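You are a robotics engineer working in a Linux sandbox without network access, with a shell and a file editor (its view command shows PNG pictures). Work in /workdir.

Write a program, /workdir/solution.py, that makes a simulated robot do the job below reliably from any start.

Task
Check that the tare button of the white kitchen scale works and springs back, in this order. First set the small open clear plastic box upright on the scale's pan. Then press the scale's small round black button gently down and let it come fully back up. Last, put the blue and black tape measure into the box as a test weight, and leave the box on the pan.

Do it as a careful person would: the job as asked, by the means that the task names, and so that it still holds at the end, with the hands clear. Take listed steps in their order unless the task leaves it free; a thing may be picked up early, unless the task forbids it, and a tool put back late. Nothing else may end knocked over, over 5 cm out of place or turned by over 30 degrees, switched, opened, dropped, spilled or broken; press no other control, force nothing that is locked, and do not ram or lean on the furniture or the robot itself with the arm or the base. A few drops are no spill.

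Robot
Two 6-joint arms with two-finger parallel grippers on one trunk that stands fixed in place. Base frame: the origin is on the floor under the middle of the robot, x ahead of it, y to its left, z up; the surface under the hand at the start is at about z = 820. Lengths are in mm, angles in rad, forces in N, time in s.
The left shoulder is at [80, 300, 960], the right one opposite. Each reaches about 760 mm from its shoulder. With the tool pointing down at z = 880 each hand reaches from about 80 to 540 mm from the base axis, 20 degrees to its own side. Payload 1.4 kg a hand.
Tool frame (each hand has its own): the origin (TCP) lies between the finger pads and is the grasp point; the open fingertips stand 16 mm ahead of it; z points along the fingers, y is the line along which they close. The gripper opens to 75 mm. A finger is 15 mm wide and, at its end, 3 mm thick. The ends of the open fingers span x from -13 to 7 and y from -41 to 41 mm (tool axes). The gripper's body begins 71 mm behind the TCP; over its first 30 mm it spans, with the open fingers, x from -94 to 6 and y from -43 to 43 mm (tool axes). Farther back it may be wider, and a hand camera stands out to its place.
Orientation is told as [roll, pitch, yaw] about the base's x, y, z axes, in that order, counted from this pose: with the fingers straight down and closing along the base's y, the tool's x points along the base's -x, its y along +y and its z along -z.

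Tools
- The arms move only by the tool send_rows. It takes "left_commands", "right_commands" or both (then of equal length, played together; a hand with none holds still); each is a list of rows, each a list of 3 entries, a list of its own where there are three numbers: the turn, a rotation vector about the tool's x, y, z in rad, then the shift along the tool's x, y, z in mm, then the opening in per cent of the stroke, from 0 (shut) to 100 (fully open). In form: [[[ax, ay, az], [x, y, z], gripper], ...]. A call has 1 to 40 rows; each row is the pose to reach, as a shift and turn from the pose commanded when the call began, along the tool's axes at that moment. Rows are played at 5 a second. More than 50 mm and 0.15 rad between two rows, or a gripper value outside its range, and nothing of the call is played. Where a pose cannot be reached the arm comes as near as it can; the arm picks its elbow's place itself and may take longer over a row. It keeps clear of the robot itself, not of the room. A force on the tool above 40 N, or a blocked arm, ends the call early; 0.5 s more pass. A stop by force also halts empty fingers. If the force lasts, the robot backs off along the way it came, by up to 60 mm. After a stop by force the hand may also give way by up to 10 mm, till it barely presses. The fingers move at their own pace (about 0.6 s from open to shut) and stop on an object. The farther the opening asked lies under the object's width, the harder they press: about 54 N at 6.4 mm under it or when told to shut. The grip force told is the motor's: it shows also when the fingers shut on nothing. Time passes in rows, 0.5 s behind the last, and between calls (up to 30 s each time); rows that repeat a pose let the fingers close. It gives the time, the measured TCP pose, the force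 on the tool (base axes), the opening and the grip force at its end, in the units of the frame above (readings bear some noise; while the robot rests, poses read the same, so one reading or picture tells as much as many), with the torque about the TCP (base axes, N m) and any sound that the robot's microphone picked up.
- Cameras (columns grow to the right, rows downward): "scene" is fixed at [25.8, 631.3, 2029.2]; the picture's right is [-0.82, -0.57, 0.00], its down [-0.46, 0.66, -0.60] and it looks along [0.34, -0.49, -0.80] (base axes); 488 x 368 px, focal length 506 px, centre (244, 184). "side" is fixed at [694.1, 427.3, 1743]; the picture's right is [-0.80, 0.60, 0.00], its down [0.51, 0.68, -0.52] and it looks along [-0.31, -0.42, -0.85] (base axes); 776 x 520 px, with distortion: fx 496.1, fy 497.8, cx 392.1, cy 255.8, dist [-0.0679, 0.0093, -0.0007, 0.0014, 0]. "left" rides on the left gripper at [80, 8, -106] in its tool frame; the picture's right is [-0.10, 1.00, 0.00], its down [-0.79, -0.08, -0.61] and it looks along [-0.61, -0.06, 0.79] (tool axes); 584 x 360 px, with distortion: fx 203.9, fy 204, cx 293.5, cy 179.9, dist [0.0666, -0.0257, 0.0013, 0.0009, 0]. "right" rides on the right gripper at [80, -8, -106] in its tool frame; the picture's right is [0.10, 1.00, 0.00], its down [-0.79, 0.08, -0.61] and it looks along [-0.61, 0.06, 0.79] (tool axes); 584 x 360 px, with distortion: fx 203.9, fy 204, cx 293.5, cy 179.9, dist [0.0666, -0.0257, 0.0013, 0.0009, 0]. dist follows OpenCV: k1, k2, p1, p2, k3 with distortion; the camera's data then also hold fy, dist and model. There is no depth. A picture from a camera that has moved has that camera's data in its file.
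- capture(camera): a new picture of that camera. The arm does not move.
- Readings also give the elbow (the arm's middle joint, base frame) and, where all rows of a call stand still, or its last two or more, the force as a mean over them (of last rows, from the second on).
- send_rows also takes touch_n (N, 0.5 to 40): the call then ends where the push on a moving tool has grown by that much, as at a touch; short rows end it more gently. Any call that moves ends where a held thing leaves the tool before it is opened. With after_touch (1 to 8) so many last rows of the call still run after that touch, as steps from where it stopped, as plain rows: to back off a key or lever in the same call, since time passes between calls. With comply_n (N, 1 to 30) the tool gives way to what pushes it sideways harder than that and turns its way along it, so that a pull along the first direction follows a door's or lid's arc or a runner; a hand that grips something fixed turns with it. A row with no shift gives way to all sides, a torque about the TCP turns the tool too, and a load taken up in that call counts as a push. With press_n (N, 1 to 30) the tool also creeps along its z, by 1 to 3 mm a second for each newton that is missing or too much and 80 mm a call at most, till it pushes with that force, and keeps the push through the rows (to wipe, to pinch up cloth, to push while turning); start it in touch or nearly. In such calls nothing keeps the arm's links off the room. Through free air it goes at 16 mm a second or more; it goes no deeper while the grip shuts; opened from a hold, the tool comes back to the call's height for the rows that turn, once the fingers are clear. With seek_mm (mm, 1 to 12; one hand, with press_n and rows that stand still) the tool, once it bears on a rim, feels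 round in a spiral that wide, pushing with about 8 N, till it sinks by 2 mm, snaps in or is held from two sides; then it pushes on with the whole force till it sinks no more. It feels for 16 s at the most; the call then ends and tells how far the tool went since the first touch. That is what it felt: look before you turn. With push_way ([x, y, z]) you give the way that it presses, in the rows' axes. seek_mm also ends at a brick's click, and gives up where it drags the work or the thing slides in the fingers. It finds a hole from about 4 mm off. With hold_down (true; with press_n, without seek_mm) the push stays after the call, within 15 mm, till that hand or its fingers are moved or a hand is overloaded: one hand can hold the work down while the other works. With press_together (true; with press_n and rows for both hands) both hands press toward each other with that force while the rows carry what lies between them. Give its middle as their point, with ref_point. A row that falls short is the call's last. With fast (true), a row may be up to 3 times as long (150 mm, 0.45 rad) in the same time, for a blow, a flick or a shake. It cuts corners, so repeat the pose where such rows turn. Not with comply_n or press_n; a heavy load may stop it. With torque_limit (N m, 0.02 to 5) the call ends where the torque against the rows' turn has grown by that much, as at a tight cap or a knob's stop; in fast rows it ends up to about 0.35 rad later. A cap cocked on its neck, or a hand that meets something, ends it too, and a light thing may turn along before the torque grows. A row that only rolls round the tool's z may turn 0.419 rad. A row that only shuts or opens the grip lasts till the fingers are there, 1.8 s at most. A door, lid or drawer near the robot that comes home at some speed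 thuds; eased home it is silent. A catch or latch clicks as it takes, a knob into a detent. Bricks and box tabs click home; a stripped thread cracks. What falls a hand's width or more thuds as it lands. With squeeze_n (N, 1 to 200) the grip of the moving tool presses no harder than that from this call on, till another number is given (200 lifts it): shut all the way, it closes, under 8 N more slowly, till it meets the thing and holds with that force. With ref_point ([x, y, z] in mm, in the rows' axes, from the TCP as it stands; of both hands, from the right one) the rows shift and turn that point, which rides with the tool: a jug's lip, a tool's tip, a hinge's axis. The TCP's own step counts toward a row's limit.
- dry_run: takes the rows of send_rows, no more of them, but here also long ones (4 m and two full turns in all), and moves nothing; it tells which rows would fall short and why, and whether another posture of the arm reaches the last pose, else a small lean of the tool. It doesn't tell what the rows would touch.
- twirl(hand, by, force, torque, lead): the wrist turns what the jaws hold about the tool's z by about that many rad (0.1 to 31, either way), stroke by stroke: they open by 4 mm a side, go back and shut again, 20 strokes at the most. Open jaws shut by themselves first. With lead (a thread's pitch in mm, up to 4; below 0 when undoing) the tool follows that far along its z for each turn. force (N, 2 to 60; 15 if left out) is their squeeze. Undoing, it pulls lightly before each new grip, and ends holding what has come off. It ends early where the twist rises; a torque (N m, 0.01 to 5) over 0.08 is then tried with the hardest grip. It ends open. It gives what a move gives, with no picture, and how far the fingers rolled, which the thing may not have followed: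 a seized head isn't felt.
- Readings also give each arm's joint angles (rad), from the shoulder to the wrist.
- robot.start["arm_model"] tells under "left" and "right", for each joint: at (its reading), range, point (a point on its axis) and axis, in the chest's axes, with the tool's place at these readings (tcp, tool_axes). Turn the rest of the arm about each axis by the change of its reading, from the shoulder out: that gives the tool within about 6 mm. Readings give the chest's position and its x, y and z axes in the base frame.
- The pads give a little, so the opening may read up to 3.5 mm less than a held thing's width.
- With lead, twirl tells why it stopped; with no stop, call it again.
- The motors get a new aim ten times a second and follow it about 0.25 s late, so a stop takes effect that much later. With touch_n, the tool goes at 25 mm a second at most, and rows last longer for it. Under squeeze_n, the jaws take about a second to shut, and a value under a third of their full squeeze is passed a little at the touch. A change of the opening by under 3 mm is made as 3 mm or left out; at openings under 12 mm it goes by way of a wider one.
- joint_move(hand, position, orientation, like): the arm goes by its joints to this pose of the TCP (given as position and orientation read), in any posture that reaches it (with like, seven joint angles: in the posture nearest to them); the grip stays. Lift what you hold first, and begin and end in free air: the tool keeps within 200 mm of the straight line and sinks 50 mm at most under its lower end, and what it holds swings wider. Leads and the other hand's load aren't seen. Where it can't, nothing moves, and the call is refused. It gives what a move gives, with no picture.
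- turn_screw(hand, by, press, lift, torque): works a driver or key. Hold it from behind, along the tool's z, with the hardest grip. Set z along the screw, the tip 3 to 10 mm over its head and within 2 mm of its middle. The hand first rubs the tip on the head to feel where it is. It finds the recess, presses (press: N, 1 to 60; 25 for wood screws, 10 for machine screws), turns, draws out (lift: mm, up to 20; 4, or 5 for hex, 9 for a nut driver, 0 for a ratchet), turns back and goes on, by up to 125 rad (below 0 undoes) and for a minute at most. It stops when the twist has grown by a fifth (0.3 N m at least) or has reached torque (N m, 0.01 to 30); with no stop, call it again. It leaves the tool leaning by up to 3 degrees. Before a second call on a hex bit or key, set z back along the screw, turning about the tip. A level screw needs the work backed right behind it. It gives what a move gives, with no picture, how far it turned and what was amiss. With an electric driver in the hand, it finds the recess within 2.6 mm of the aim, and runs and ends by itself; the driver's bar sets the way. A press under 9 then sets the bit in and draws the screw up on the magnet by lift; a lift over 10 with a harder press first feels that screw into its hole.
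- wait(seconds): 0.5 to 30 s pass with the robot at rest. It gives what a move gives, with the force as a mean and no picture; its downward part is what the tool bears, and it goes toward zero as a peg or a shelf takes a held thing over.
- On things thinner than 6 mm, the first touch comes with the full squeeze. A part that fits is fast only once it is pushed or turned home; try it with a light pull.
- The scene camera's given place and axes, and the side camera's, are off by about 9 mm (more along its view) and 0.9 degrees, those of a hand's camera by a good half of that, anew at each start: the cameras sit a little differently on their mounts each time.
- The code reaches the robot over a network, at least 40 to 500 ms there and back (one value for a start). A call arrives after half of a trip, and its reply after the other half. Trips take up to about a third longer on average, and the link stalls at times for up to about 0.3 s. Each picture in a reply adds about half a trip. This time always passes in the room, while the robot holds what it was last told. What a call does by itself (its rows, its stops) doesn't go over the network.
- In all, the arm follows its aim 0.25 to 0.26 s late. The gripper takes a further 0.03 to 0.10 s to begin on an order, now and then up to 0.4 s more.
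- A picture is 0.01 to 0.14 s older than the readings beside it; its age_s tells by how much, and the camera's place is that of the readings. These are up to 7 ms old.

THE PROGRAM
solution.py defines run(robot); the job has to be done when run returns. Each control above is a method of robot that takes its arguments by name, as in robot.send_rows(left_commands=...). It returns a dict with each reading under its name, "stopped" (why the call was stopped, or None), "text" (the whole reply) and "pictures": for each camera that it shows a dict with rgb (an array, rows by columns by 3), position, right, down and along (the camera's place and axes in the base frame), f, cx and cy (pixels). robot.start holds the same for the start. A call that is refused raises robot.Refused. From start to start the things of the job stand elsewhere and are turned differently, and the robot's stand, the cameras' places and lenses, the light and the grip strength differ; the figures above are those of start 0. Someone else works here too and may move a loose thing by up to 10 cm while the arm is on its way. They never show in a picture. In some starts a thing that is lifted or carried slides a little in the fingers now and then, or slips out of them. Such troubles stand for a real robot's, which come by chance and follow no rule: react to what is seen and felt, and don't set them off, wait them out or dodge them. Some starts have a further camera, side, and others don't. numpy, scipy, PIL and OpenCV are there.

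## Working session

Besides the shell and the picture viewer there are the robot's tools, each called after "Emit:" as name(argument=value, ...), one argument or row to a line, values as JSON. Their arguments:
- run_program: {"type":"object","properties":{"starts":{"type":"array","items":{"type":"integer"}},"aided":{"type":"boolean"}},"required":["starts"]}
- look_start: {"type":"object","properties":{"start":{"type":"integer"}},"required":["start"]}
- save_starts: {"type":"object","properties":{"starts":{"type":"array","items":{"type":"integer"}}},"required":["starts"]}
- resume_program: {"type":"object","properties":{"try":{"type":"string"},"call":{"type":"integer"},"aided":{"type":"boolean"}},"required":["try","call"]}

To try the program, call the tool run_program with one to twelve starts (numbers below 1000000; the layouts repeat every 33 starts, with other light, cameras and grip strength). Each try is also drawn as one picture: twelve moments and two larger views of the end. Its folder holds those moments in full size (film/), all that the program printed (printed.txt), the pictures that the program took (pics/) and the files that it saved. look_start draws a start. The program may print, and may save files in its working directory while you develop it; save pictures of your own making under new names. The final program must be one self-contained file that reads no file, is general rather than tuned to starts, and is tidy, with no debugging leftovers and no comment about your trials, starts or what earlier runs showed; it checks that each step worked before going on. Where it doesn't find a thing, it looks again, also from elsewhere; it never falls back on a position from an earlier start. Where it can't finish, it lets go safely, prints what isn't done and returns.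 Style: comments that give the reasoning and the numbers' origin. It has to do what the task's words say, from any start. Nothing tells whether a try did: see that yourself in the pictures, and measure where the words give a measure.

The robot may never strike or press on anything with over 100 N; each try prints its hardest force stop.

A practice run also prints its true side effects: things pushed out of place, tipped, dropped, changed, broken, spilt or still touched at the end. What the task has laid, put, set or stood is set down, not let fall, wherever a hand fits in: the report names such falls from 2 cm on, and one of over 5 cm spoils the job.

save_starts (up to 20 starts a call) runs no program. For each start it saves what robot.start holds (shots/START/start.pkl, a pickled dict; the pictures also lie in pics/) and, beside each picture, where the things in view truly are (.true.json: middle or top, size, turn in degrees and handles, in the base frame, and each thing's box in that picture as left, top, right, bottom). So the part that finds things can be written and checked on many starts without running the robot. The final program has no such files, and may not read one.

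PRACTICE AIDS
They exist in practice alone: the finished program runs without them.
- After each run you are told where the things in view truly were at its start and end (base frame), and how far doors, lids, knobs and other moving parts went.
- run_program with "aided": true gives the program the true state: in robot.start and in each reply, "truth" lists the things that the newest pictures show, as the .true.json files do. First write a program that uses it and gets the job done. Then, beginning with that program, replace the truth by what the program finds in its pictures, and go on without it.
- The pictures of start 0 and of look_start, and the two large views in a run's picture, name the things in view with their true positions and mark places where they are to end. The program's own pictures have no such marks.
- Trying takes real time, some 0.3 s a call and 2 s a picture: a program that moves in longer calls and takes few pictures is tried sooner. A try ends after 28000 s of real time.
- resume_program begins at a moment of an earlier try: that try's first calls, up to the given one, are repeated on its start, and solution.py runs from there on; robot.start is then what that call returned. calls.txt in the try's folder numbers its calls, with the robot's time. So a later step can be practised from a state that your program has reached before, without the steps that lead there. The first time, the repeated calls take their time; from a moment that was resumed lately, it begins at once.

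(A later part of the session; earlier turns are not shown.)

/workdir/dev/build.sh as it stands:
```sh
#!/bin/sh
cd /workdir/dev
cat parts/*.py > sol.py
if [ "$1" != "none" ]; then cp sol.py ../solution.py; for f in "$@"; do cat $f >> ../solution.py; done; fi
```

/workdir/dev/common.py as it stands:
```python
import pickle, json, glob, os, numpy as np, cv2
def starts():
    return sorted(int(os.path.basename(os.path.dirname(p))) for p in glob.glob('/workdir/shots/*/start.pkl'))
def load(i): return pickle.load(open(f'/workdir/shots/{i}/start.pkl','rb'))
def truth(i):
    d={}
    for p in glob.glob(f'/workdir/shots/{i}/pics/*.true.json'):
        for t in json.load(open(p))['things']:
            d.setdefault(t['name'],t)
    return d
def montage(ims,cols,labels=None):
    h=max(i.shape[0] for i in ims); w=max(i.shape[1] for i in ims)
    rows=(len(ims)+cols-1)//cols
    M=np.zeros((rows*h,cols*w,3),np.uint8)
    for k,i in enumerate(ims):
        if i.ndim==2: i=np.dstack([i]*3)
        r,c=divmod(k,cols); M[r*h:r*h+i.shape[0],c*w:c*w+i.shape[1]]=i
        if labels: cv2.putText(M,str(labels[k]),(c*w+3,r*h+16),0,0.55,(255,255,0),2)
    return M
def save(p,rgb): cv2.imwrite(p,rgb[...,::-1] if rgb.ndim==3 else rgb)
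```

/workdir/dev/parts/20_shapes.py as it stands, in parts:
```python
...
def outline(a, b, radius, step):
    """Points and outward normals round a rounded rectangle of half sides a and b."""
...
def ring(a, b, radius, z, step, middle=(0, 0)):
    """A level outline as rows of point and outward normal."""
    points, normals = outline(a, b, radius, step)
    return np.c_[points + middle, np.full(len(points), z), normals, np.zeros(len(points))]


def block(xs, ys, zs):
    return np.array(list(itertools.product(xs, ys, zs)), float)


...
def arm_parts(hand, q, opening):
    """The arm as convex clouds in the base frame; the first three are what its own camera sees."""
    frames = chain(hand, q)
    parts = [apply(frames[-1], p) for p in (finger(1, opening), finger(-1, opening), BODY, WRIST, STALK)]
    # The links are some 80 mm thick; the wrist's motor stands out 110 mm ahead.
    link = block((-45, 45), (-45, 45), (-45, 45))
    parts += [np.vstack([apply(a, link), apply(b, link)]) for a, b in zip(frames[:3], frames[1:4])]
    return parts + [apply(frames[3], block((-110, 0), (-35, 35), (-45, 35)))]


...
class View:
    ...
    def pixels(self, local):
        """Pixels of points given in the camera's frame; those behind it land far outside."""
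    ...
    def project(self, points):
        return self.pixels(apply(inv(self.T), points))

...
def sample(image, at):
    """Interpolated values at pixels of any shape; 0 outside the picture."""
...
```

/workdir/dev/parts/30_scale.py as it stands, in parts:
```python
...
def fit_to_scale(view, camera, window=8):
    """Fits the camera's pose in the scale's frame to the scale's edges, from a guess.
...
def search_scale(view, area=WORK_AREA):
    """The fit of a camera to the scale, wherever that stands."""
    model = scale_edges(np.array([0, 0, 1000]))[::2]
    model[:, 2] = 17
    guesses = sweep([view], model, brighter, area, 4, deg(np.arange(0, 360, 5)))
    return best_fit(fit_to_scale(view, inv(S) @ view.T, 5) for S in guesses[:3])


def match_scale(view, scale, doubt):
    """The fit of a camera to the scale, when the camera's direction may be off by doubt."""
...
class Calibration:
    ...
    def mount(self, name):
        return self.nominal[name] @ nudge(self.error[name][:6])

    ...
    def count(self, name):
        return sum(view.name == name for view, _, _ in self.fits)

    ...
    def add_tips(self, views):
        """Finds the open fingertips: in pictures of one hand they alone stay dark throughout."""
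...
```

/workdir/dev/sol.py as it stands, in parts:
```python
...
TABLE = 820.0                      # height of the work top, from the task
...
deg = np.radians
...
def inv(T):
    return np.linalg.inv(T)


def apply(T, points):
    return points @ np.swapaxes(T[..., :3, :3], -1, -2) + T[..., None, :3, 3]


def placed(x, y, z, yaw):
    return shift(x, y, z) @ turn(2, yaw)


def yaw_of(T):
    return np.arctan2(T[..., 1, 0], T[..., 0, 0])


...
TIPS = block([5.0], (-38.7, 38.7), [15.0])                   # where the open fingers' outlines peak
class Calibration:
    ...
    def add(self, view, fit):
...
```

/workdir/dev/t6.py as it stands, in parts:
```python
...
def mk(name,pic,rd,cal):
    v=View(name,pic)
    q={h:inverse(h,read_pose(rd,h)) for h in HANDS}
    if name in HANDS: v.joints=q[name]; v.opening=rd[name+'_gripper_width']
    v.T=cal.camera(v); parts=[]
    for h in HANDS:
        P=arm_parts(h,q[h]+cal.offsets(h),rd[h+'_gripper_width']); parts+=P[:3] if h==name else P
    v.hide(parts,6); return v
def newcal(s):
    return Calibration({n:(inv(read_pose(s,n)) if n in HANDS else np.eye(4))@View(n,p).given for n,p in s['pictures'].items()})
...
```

View /workdir/dev/z.png

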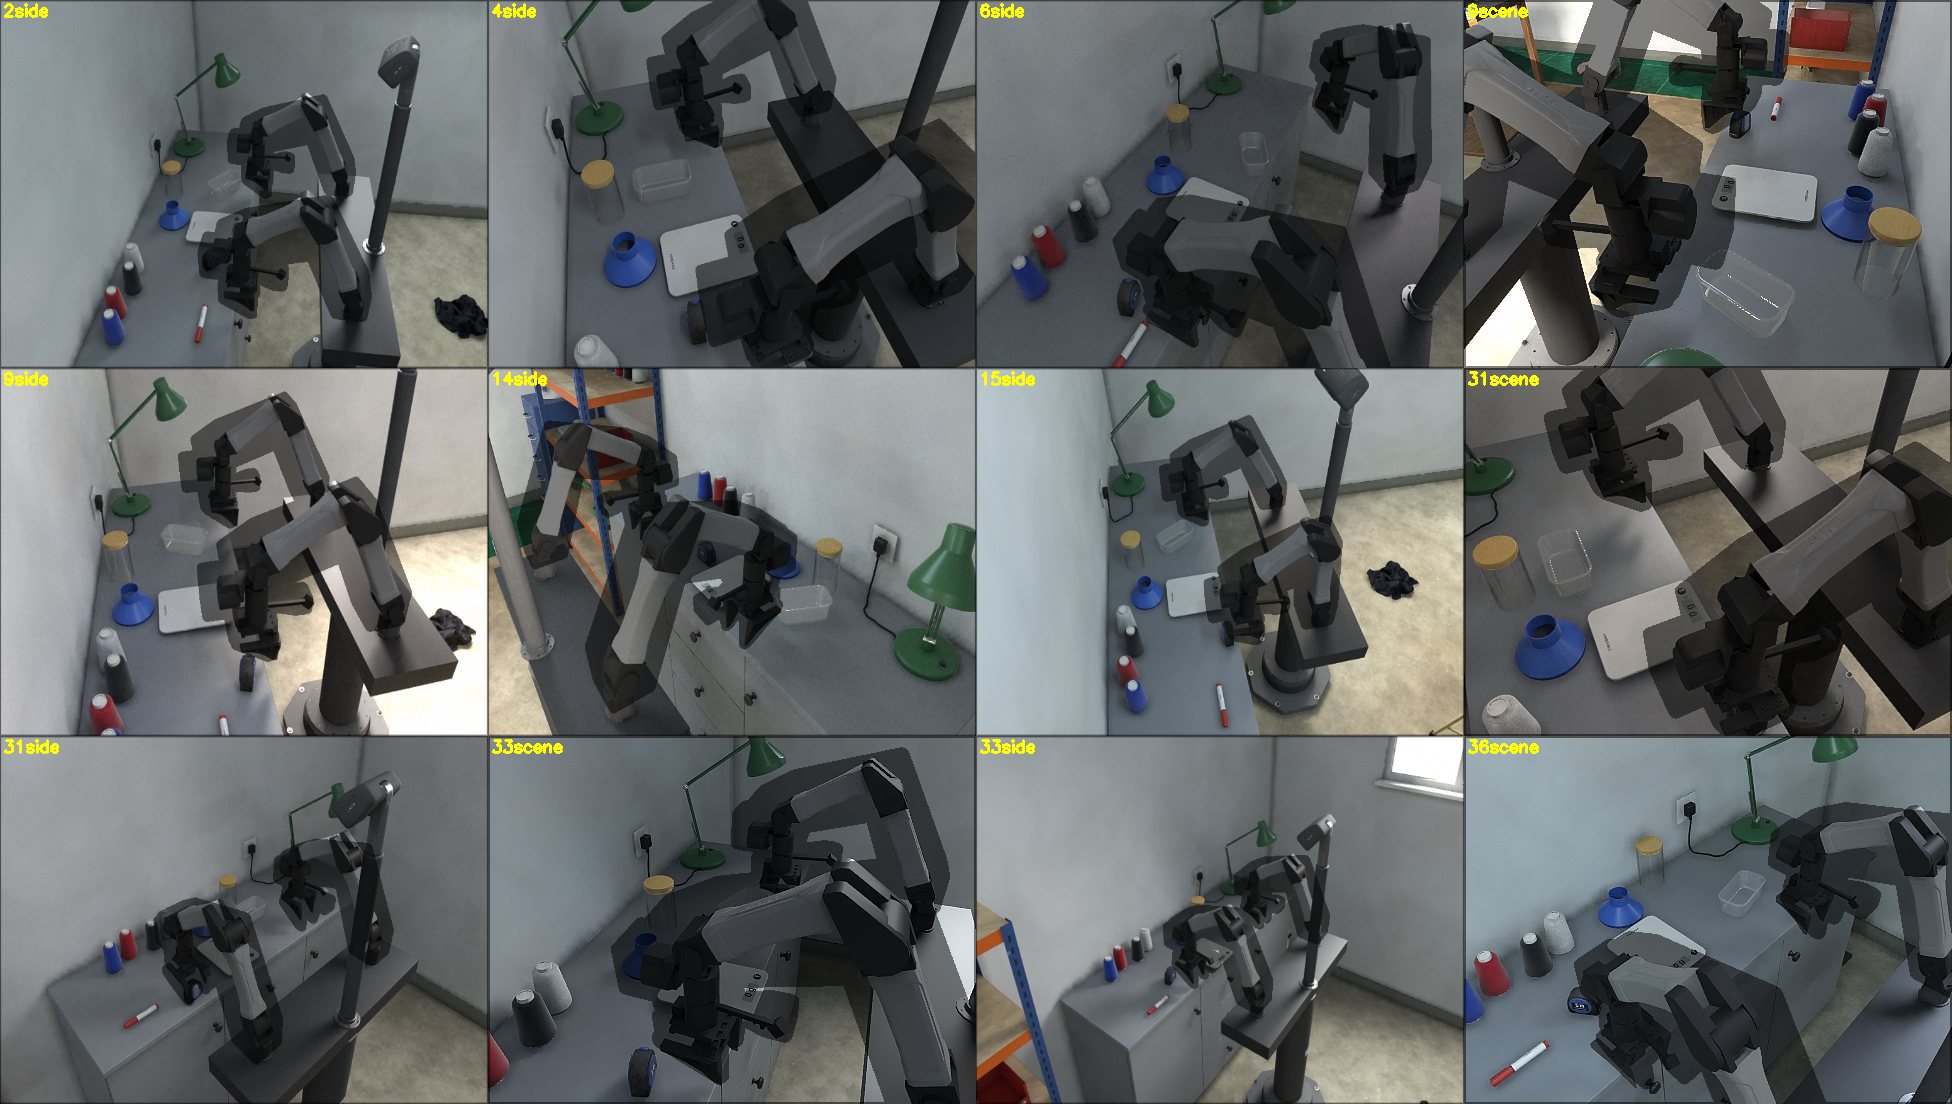

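```bash
cd /workdir/dev; python3 - <<'E'
p='parts/20_shapes.py'; s=open(p).read()
s=s.replace("""    link = block((-45, 45), (-45, 45), (-45, 45))
""","""    link = np.vstack([45 * np.eye(3), -45 * np.eye(3), block((-26, 26), (-26, 26), (-26, 26))])
""")
open(p,'w').write(s)
E
./build.sh none
cat > t7.py <<'E'
from t6 import *
out={}
for st in (0,1,2,5):
    L=pickle.load(open(f'../runs/004_start{st}/log.pkl','rb')); s=L[0][1]; cal=newcal(s); c=np.array(truth(st)['kitchen scale']['centre'])
    t0=time.time(); v=mk('scene',L[1][2]['pictures']['scene'],L[1][1],cal); cal.add(v,search_scale(v)); V=[v]; fails=0; recs=[L[1]]
    for h in ('right','left'):
        vs=[]
        for nm,rd,r in [l for l in L[2:] if l[0]==h]:
            v=mk(nm,r['pictures'][nm],rd,cal); f=match_scale(v,cal.scale,deg(9 if cal.count(h)==0 else 4))
            if f: cal.add(v,f)
            else: fails+=1
            if v.opening>73: vs.append(v)
            recs.append((nm,rd,r))
        T=apply(inv(cal.mount(h)),TIPS); pred=vs[0].pixels(T); e0=cal.error[h].copy()
        cal.add_tips(vs[:6]); print(' ',h,'tips pred-found',(pred-cal.tips[h][1]).ravel(),'mount',e0[:3],'->',cal.error[h][:3],np.degrees(cal.error[h][3:]))
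    print(st,'fails',fails,'scale err',cal.scale[:2,3]-c[:2],np.degrees(yaw_of(cal.scale)).round(2),'t',time.time()-t0)
    # re-solve with the true scale place for measuring shapes
    D=placed(c[0],c[1],TABLE,0)@inv(cal.scale); V=[]
    for nm,rd,r in recs:
        v=mk(nm,r['pictures'][nm],rd,cal); f=fit_to_scale(v,inv(cal.scale)@v.T,5)
        v.T=D@(cal.scale@f[0] if f and f[2]>.7 and nm!='scene' else v.T); v.cache={}; V.append(v)
    out[st]=V
pickle.dump(out,open('calviews.pkl','wb'))
E
python3 t7.py
cat > t8.py <<'E'
from t6 import *
out=pickle.load(open('calviews.pkl','rb')); ims=[];ims2=[]
def crop(v,c,R,pts,S=380):
    u=v.project(c[None])[0]; d=np.linalg.norm(c-v.T[:3,3]); h=R*v.focal[0]/apply(inv(v.T),c[None])[0,2]*1.15
    if not(h*.6<u[0]<v.grey.shape[1]-h*.6 and h*.5<u[1]<v.grey.shape[0]-h*.5) or sample(v.free,v.project(pts)).mean()<.97: return None
    k=S/2/h; im=cv2.warpAffine(v.rgb,np.array([[k,0,S/2-u[0]*k],[0,k,S/2-u[1]*k]]),(S,S),flags=cv2.INTER_CUBIC)
    lo,hi=np.percentile(im,[1,97]); im=np.clip((im-lo)/(hi-lo)*220,0,255).astype(np.uint8)
    for p in (v.project(pts)-u)*k+S/2: cv2.circle(im,(int(p[0]),int(p[1])),1,(255,0,0),-1)
    return h,im
for st,V in out.items():
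    t=truth(st); b=t['small lidded box']; T=placed(*b['centre'][:2],TABLE,deg(b['yaw']))
    pts=apply(T,np.vstack([ring(81,45,20,60,10),ring(68,34,14,1,10)])[:,:3]); c=[crop(v,np.array(b['centre']),95,pts) for v in V]; c=sorted([x for x in c if x],key=lambda x:-x[0]); ims+=[x[1] for x in c[:1]+c[2:3]+c[4:5]]
    b=t['tape measure']; T=placed(*b['centre'][:2],TABLE,deg(b['yaw'])); P,_=outline(36,33.5,0,8)
    pts=apply(T,np.vstack([np.c_[P[:,0],np.full(len(P),y),P[:,1]+33.5] for y in (-16,16)])); c=[crop(v,np.array(b['centre']),55,pts) for v in V]; c=sorted([x for x in c if x],key=lambda x:-x[0]); ims2+=[x[1] for x in c[:1]+c[2:3]+c[5:6]]
save('z.png',montage(ims[:10]+ims2[:10],5))
E
python3 t8.py
```

```text
  right tips pred-found [ 0.7  1.3 -2.2  2.1] mount [-7.   0.8  8.1] -> [-6.9  1.4  9.5] [-0.1  0.1  0.4  0.4  0.2 -0.1  0.9  2.9 -3.8]
  left tips pred-found [17.7 12.2 -1.7  0.5] mount [2.9 4.6 3.4] -> [2.2 5.2 6.5] [-0.2  1.  -0.3  1.1 -0.2  0.3 -0.3  2.  -1.3]
0 fails 2 scale err [ 1.1 -1.6] -0.13 t 19.24088478088379
  right tips pred-found [ 0.1  2.3 -1.   1.7] mount [-1.8  0.3  2.1] -> [-2.1  1.2  2.4] [ 0.2 -0.1 -0.   0.2 -0.5  1.1  1.3  1.1  5.5]
  left tips pred-found [ 1.5  1.1 -1.7  1.3] mount [ 1.2  3.7 -5.5] -> [ 1.   4.  -3.7] [ 0.1  0.2  0.1  2.1 -0.4 -0.  -2.4  2.1 -0.9]
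1 fails 2 scale err [ 3.6 -9.4] -1.76 t 19.632946491241455
  right tips pred-found [ 0.1  1.7 -1.6  2.5] mount [-5.2  1.3  1.5] -> [-5.3  2.1  2.1] [-0.2  0.2  0.4 -0.5  0.   0.2  0.1  0.  -0. ]
  left tips pred-found [ 1.9  2.5 -3.4  2.5] mount [ 0.2  0.6 13.8] -> [-0.4  1.3 15.9] [-0.6  0.3  0.   0.9  0.4 -1.  -0.4  1.8  0.5]
2 fails 2 scale err [ 4.2 -4.6] -0.52 t 19.771517515182495
  right tips pred-found [ 0.7  2.9 -1.3  3.1] mount [ 1.1 -1.5  3.1] -> [ 1.1 -0.2  3.7] [-0.2 -0.1  0.   0.7  0.1  0.3  2.4  0.5  1.5]
  left tips pred-found [ 2.1  0.9 -1.4  1.9] mount [ 5.2 -1.9  4.1] -> [ 5.4 -1.5  5.7] [-0.4  0.1  0.1  0.8 -0.4  0.8 -0.1  1.5  0.8]
5 fails 2 scale err [-3.4 -3.3] -0.53 t 22.03131890296936
```

View /workdir/dev/z.png

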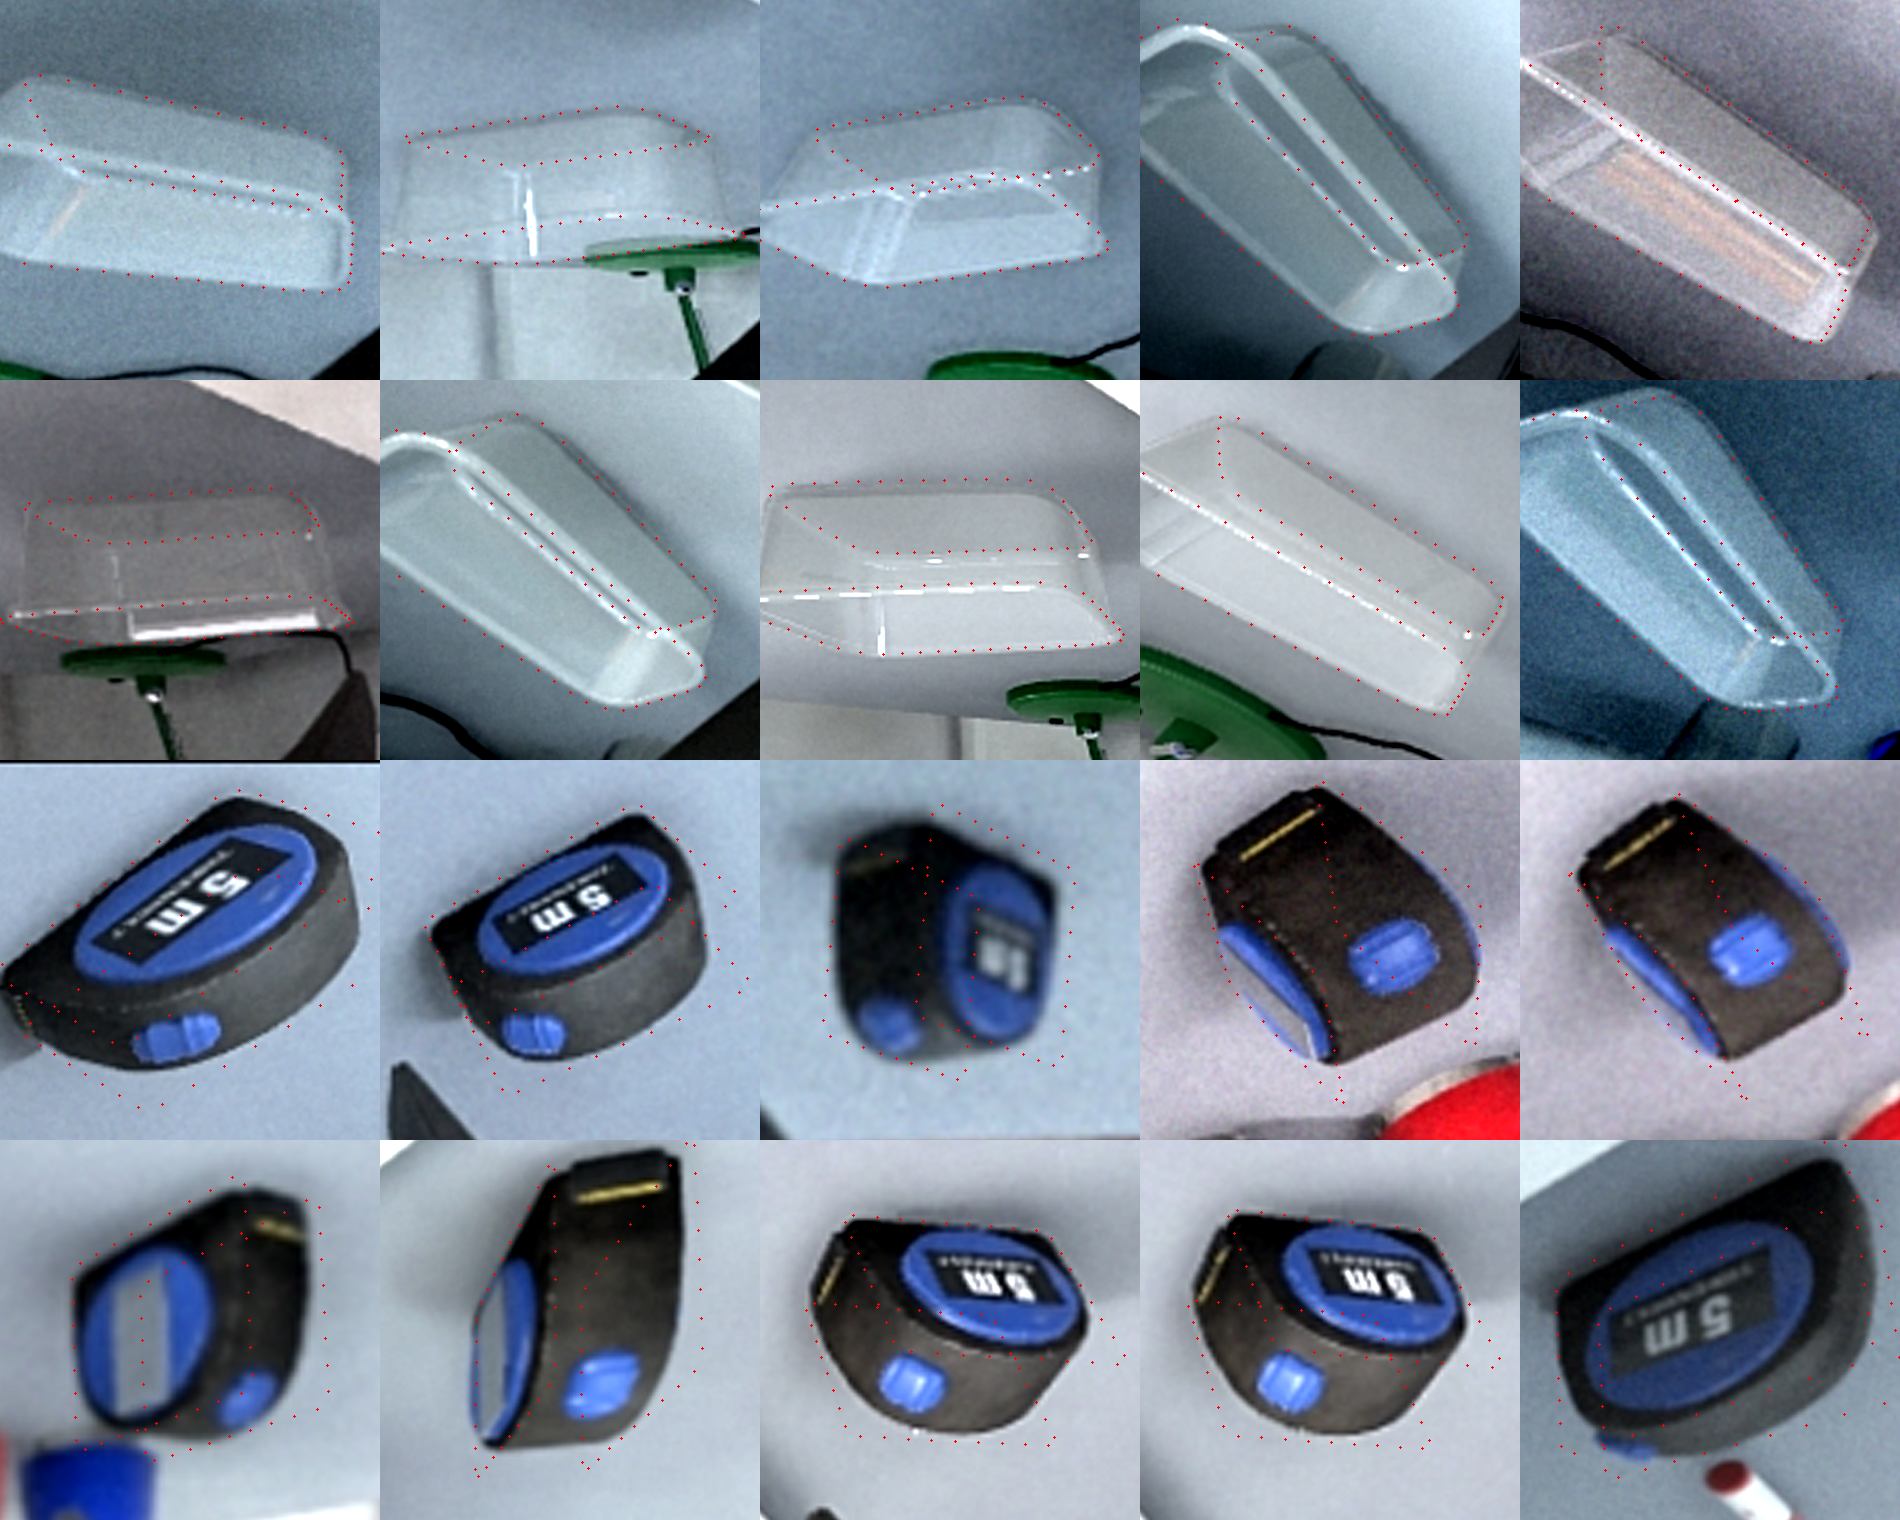

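```bash
cd /workdir; ls; ls dev dev/parts runs; cat dev/build.sh; cat dev/common.py; cat dev/parts/10_base.py
```

```text
dev
pics
runs
shots
solution.py
start0
dev:
build.sh
calviews.pkl
common.py
kin.py
m0.png
m1.png
m2.png
m3.png
parts
res.pkl
s0.png
s1.png
s2.png
s5.png
sol.py
t1.py
t2.py
t3.py
t4.py
t5.py
t6.py
t7.py
t8.py
views.pkl
vis0.py
z.png
z2.png

dev/parts:
10_base.py
20_shapes.py
30_scale.py

runs:
003_start0
004_start0
004_start1
004_start2
004_start5
#!/bin/sh
cd /workdir/dev
cat parts/*.py > sol.py
if [ "$1" != "none" ]; then cp sol.py ../solution.py; for f in "$@"; do cat $f >> ../solution.py; done; fi
import pickle, json, glob, os, numpy as np, cv2
def starts():
    return sorted(int(os.path.basename(os.path.dirname(p))) for p in glob.glob('/workdir/shots/*/start.pkl'))
def load(i): return pickle.load(open(f'/workdir/shots/{i}/start.pkl','rb'))
def truth(i):
    d={}
    for p in glob.glob(f'/workdir/shots/{i}/pics/*.true.json'):
        for t in json.load(open(p))['things']:
            d.setdefault(t['name'],t)
    return d
def montage(ims,cols,labels=None):
    h=max(i.shape[0] for i in ims); w=max(i.shape[1] for i in ims)
    rows=(len(ims)+cols-1)//cols
    M=np.zeros((rows*h,cols*w,3),np.uint8)
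    for k,i in enumerate(ims):
        if i.ndim==2: i=np.dstack([i]*3)
        r,c=divmod(k,cols); M[r*h:r*h+i.shape[0],c*w:c*w+i.shape[1]]=i
        if labels: cv2.putText(M,str(labels[k]),(c*w+3,r*h+16),0,0.55,(255,255,0),2)
    return M
def save(p,rgb): cv2.imwrite(p,rgb[...,::-1] if rgb.ndim==3 else rgb)
import itertools

import cv2
import numpy as np
from scipy.optimize import least_squares
from scipy.spatial.transform import Rotation

HANDS = ("left", "right")
TABLE = 820.0                      # height of the work top, from the task
STROKE = 75.0                      # opening of a gripper at 100 per cent
UP = np.array([0.0, 0.0, 1.0])
DOWN = np.diag([-1.0, 1.0, -1.0])  # tool axes at roll = pitch = yaw = 0
deg = np.radians


class GiveUp(Exception):
    """The job cannot be finished; the text says why."""


# ---------------------------------------------------------------- poses
# A pose is a 4 x 4 matrix in mm. Most helpers take whole arrays of them, so
# that thousands of candidates can be judged at once.

def turn(axis, angle):
    """Turn about axis 0, 1 or 2."""
    angle = np.asarray(angle, float)
    i, j = (axis + 1) % 3, (axis + 2) % 3
    T = np.tile(np.eye(4), angle.shape + (1, 1))
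    T[..., i, i] = T[..., j, j] = np.cos(angle)
    T[..., j, i] = np.sin(angle)
    T[..., i, j] = -np.sin(angle)
    return T


def shift(x, y, z):
    p = np.stack(np.broadcast_arrays(x, y, z), -1)
    T = np.tile(np.eye(4), p.shape[:-1] + (1, 1))
    T[..., :3, 3] = p
    return T


def pose(R, p):
    T = np.eye(4)
    T[:3, :3], T[:3, 3] = R, p
    return T


def nudge(x):
    """Pose of six numbers: a shift, then a rotation vector."""
    return pose(Rotation.from_rotvec(x[3:]).as_matrix(), x[:3])


def six(T):
    """Inverse of nudge."""
    return np.concatenate([T[..., :3, 3], Rotation.from_matrix(T[..., :3, :3]).as_rotvec()], -1)


def inv(T):
    return np.linalg.inv(T)


def apply(T, points):
    return points @ np.swapaxes(T[..., :3, :3], -1, -2) + T[..., None, :3, 3]


def placed(x, y, z, yaw):
    return shift(x, y, z) @ turn(2, yaw)


def yaw_of(T):
    return np.arctan2(T[..., 1, 0], T[..., 0, 0])


def lean_of(T):
    """Angle between a pose's z axis and the vertical."""
    return np.arccos(np.clip(T[..., 2, 2], -1, 1))


def apart(A, B):
    return np.linalg.norm(A[..., :3, 3] - B[..., :3, 3], axis=-1)


def wrap(angle, period=2 * np.pi):
    return (angle + period / 2) % period - period / 2


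def pointing(tilt, side=0.0):
    """Tool turned from straight down: tips ahead (+x) by tilt, then sideways."""
    return turn(0, side) @ turn(1, -np.asarray(tilt)) @ pose(DOWN, 0)


def grid(*axes):
    """Every combination of the given values, as one flat array for each axis."""
    return [a.ravel() for a in np.meshgrid(*axes, indexing="ij")]


def between(A, B, share):
    """Poses on the straight way from A to B."""
    step = six(inv(A) @ B)
    return np.array([A @ nudge(step * s) for s in share])


# ---------------------------------------------------------------- arms
# Link lengths and joint ranges are those of robot.start["arm_model"], brought
# to the upright zero posture. The left arm mirrors the right one.

SIDE = {"left": -1, "right": 1}
UPPER_ARM, FOREARM, FOREARM_BEND = 264.0, np.hypot(245, 60), np.arctan2(60, 245)
WRIST_LINK = 74.0
WRIST_TO_TCP = np.array([44.0, 0.0, 166.3])
JOINT_LOW = np.array([-2.58, -1.53, 0.04, -1.53, 0.04, -2.05])
JOINT_HIGH = np.array([3.01, 2.05, 3.05, 1.53, 3.10, 2.05])


def shoulder(hand):
    """Where the arm's upright first axis passes the shoulder's height."""
    return np.array([60.0, -300.0 * SIDE[hand], 960.0])


def chain(hand, q):
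    """Frames of shoulder, elbow, forearm's end, wrist and tool at joint angles q."""
    s = SIDE[hand]
    top = shift(*shoulder(hand)) @ turn(2, s * q[..., 0]) @ shift(20.0, 0, 0)
    elbow = top @ turn(1, q[..., 1]) @ shift(0, 0, UPPER_ARM)
    fore = elbow @ turn(1, q[..., 2]) @ shift(-60.0, 0, 245.0)
    wrist = fore @ turn(1, q[..., 3]) @ shift(0, 0, WRIST_LINK)
    tool = wrist @ turn(0, s * (q[..., 4] - np.pi / 2)) @ turn(2, s * q[..., 5]) @ shift(*WRIST_TO_TCP)
    return top, elbow, fore, wrist, tool


def forward(hand, q):
    return chain(hand, q)[-1]


def inverse(hand, T):
    """Joint angles (elbow up) for tool poses. Beyond reach the elbow comes out straight."""
    s = SIDE[hand]
    wrist = T[..., :3, 3] - T[..., :3, :3] @ WRIST_TO_TCP - shoulder(hand)
    swing = np.arctan2(wrist[..., 1], wrist[..., 0])
    M = turn(2, -swing) @ T
    pitch = np.arctan2(M[..., 0, 2], M[..., 2, 2]) % (2 * np.pi)
    out = np.hypot(wrist[..., 0], wrist[..., 1]) - 20 - WRIST_LINK * np.sin(pitch)
    up = wrist[..., 2] - WRIST_LINK * np.cos(pitch)
    bend = np.arccos(np.clip((out ** 2 + up ** 2 - UPPER_ARM ** 2 - FOREARM ** 2)
                             / (2 * UPPER_ARM * FOREARM), -1, 1))
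    q2 = np.arctan2(out, up) - np.arctan2(FOREARM * np.sin(bend), UPPER_ARM + FOREARM * np.cos(bend))
    q3 = bend + FOREARM_BEND
    return np.stack([s * swing, q2, q3, pitch - q2 - q3,
                     np.pi / 2 - s * np.arcsin(np.clip(M[..., 1, 2], -1, 1)),
                     s * np.arctan2(M[..., 1, 0], M[..., 1, 1])], -1)


def joint_room(q):
    """Least angle left to a joint's end or to a stretched elbow; below 0 is out of reach."""
    room = np.minimum(q - JOINT_LOW, JOINT_HIGH - q).min(-1)
    return np.minimum(room, q[..., 2] - FOREARM_BEND - 0.2)


def read_pose(reply, hand):
    R = Rotation.from_euler("xyz", reply[hand + "_orientation"]).as_matrix() @ DOWN
    return pose(R, reply[hand + "_position"])
```

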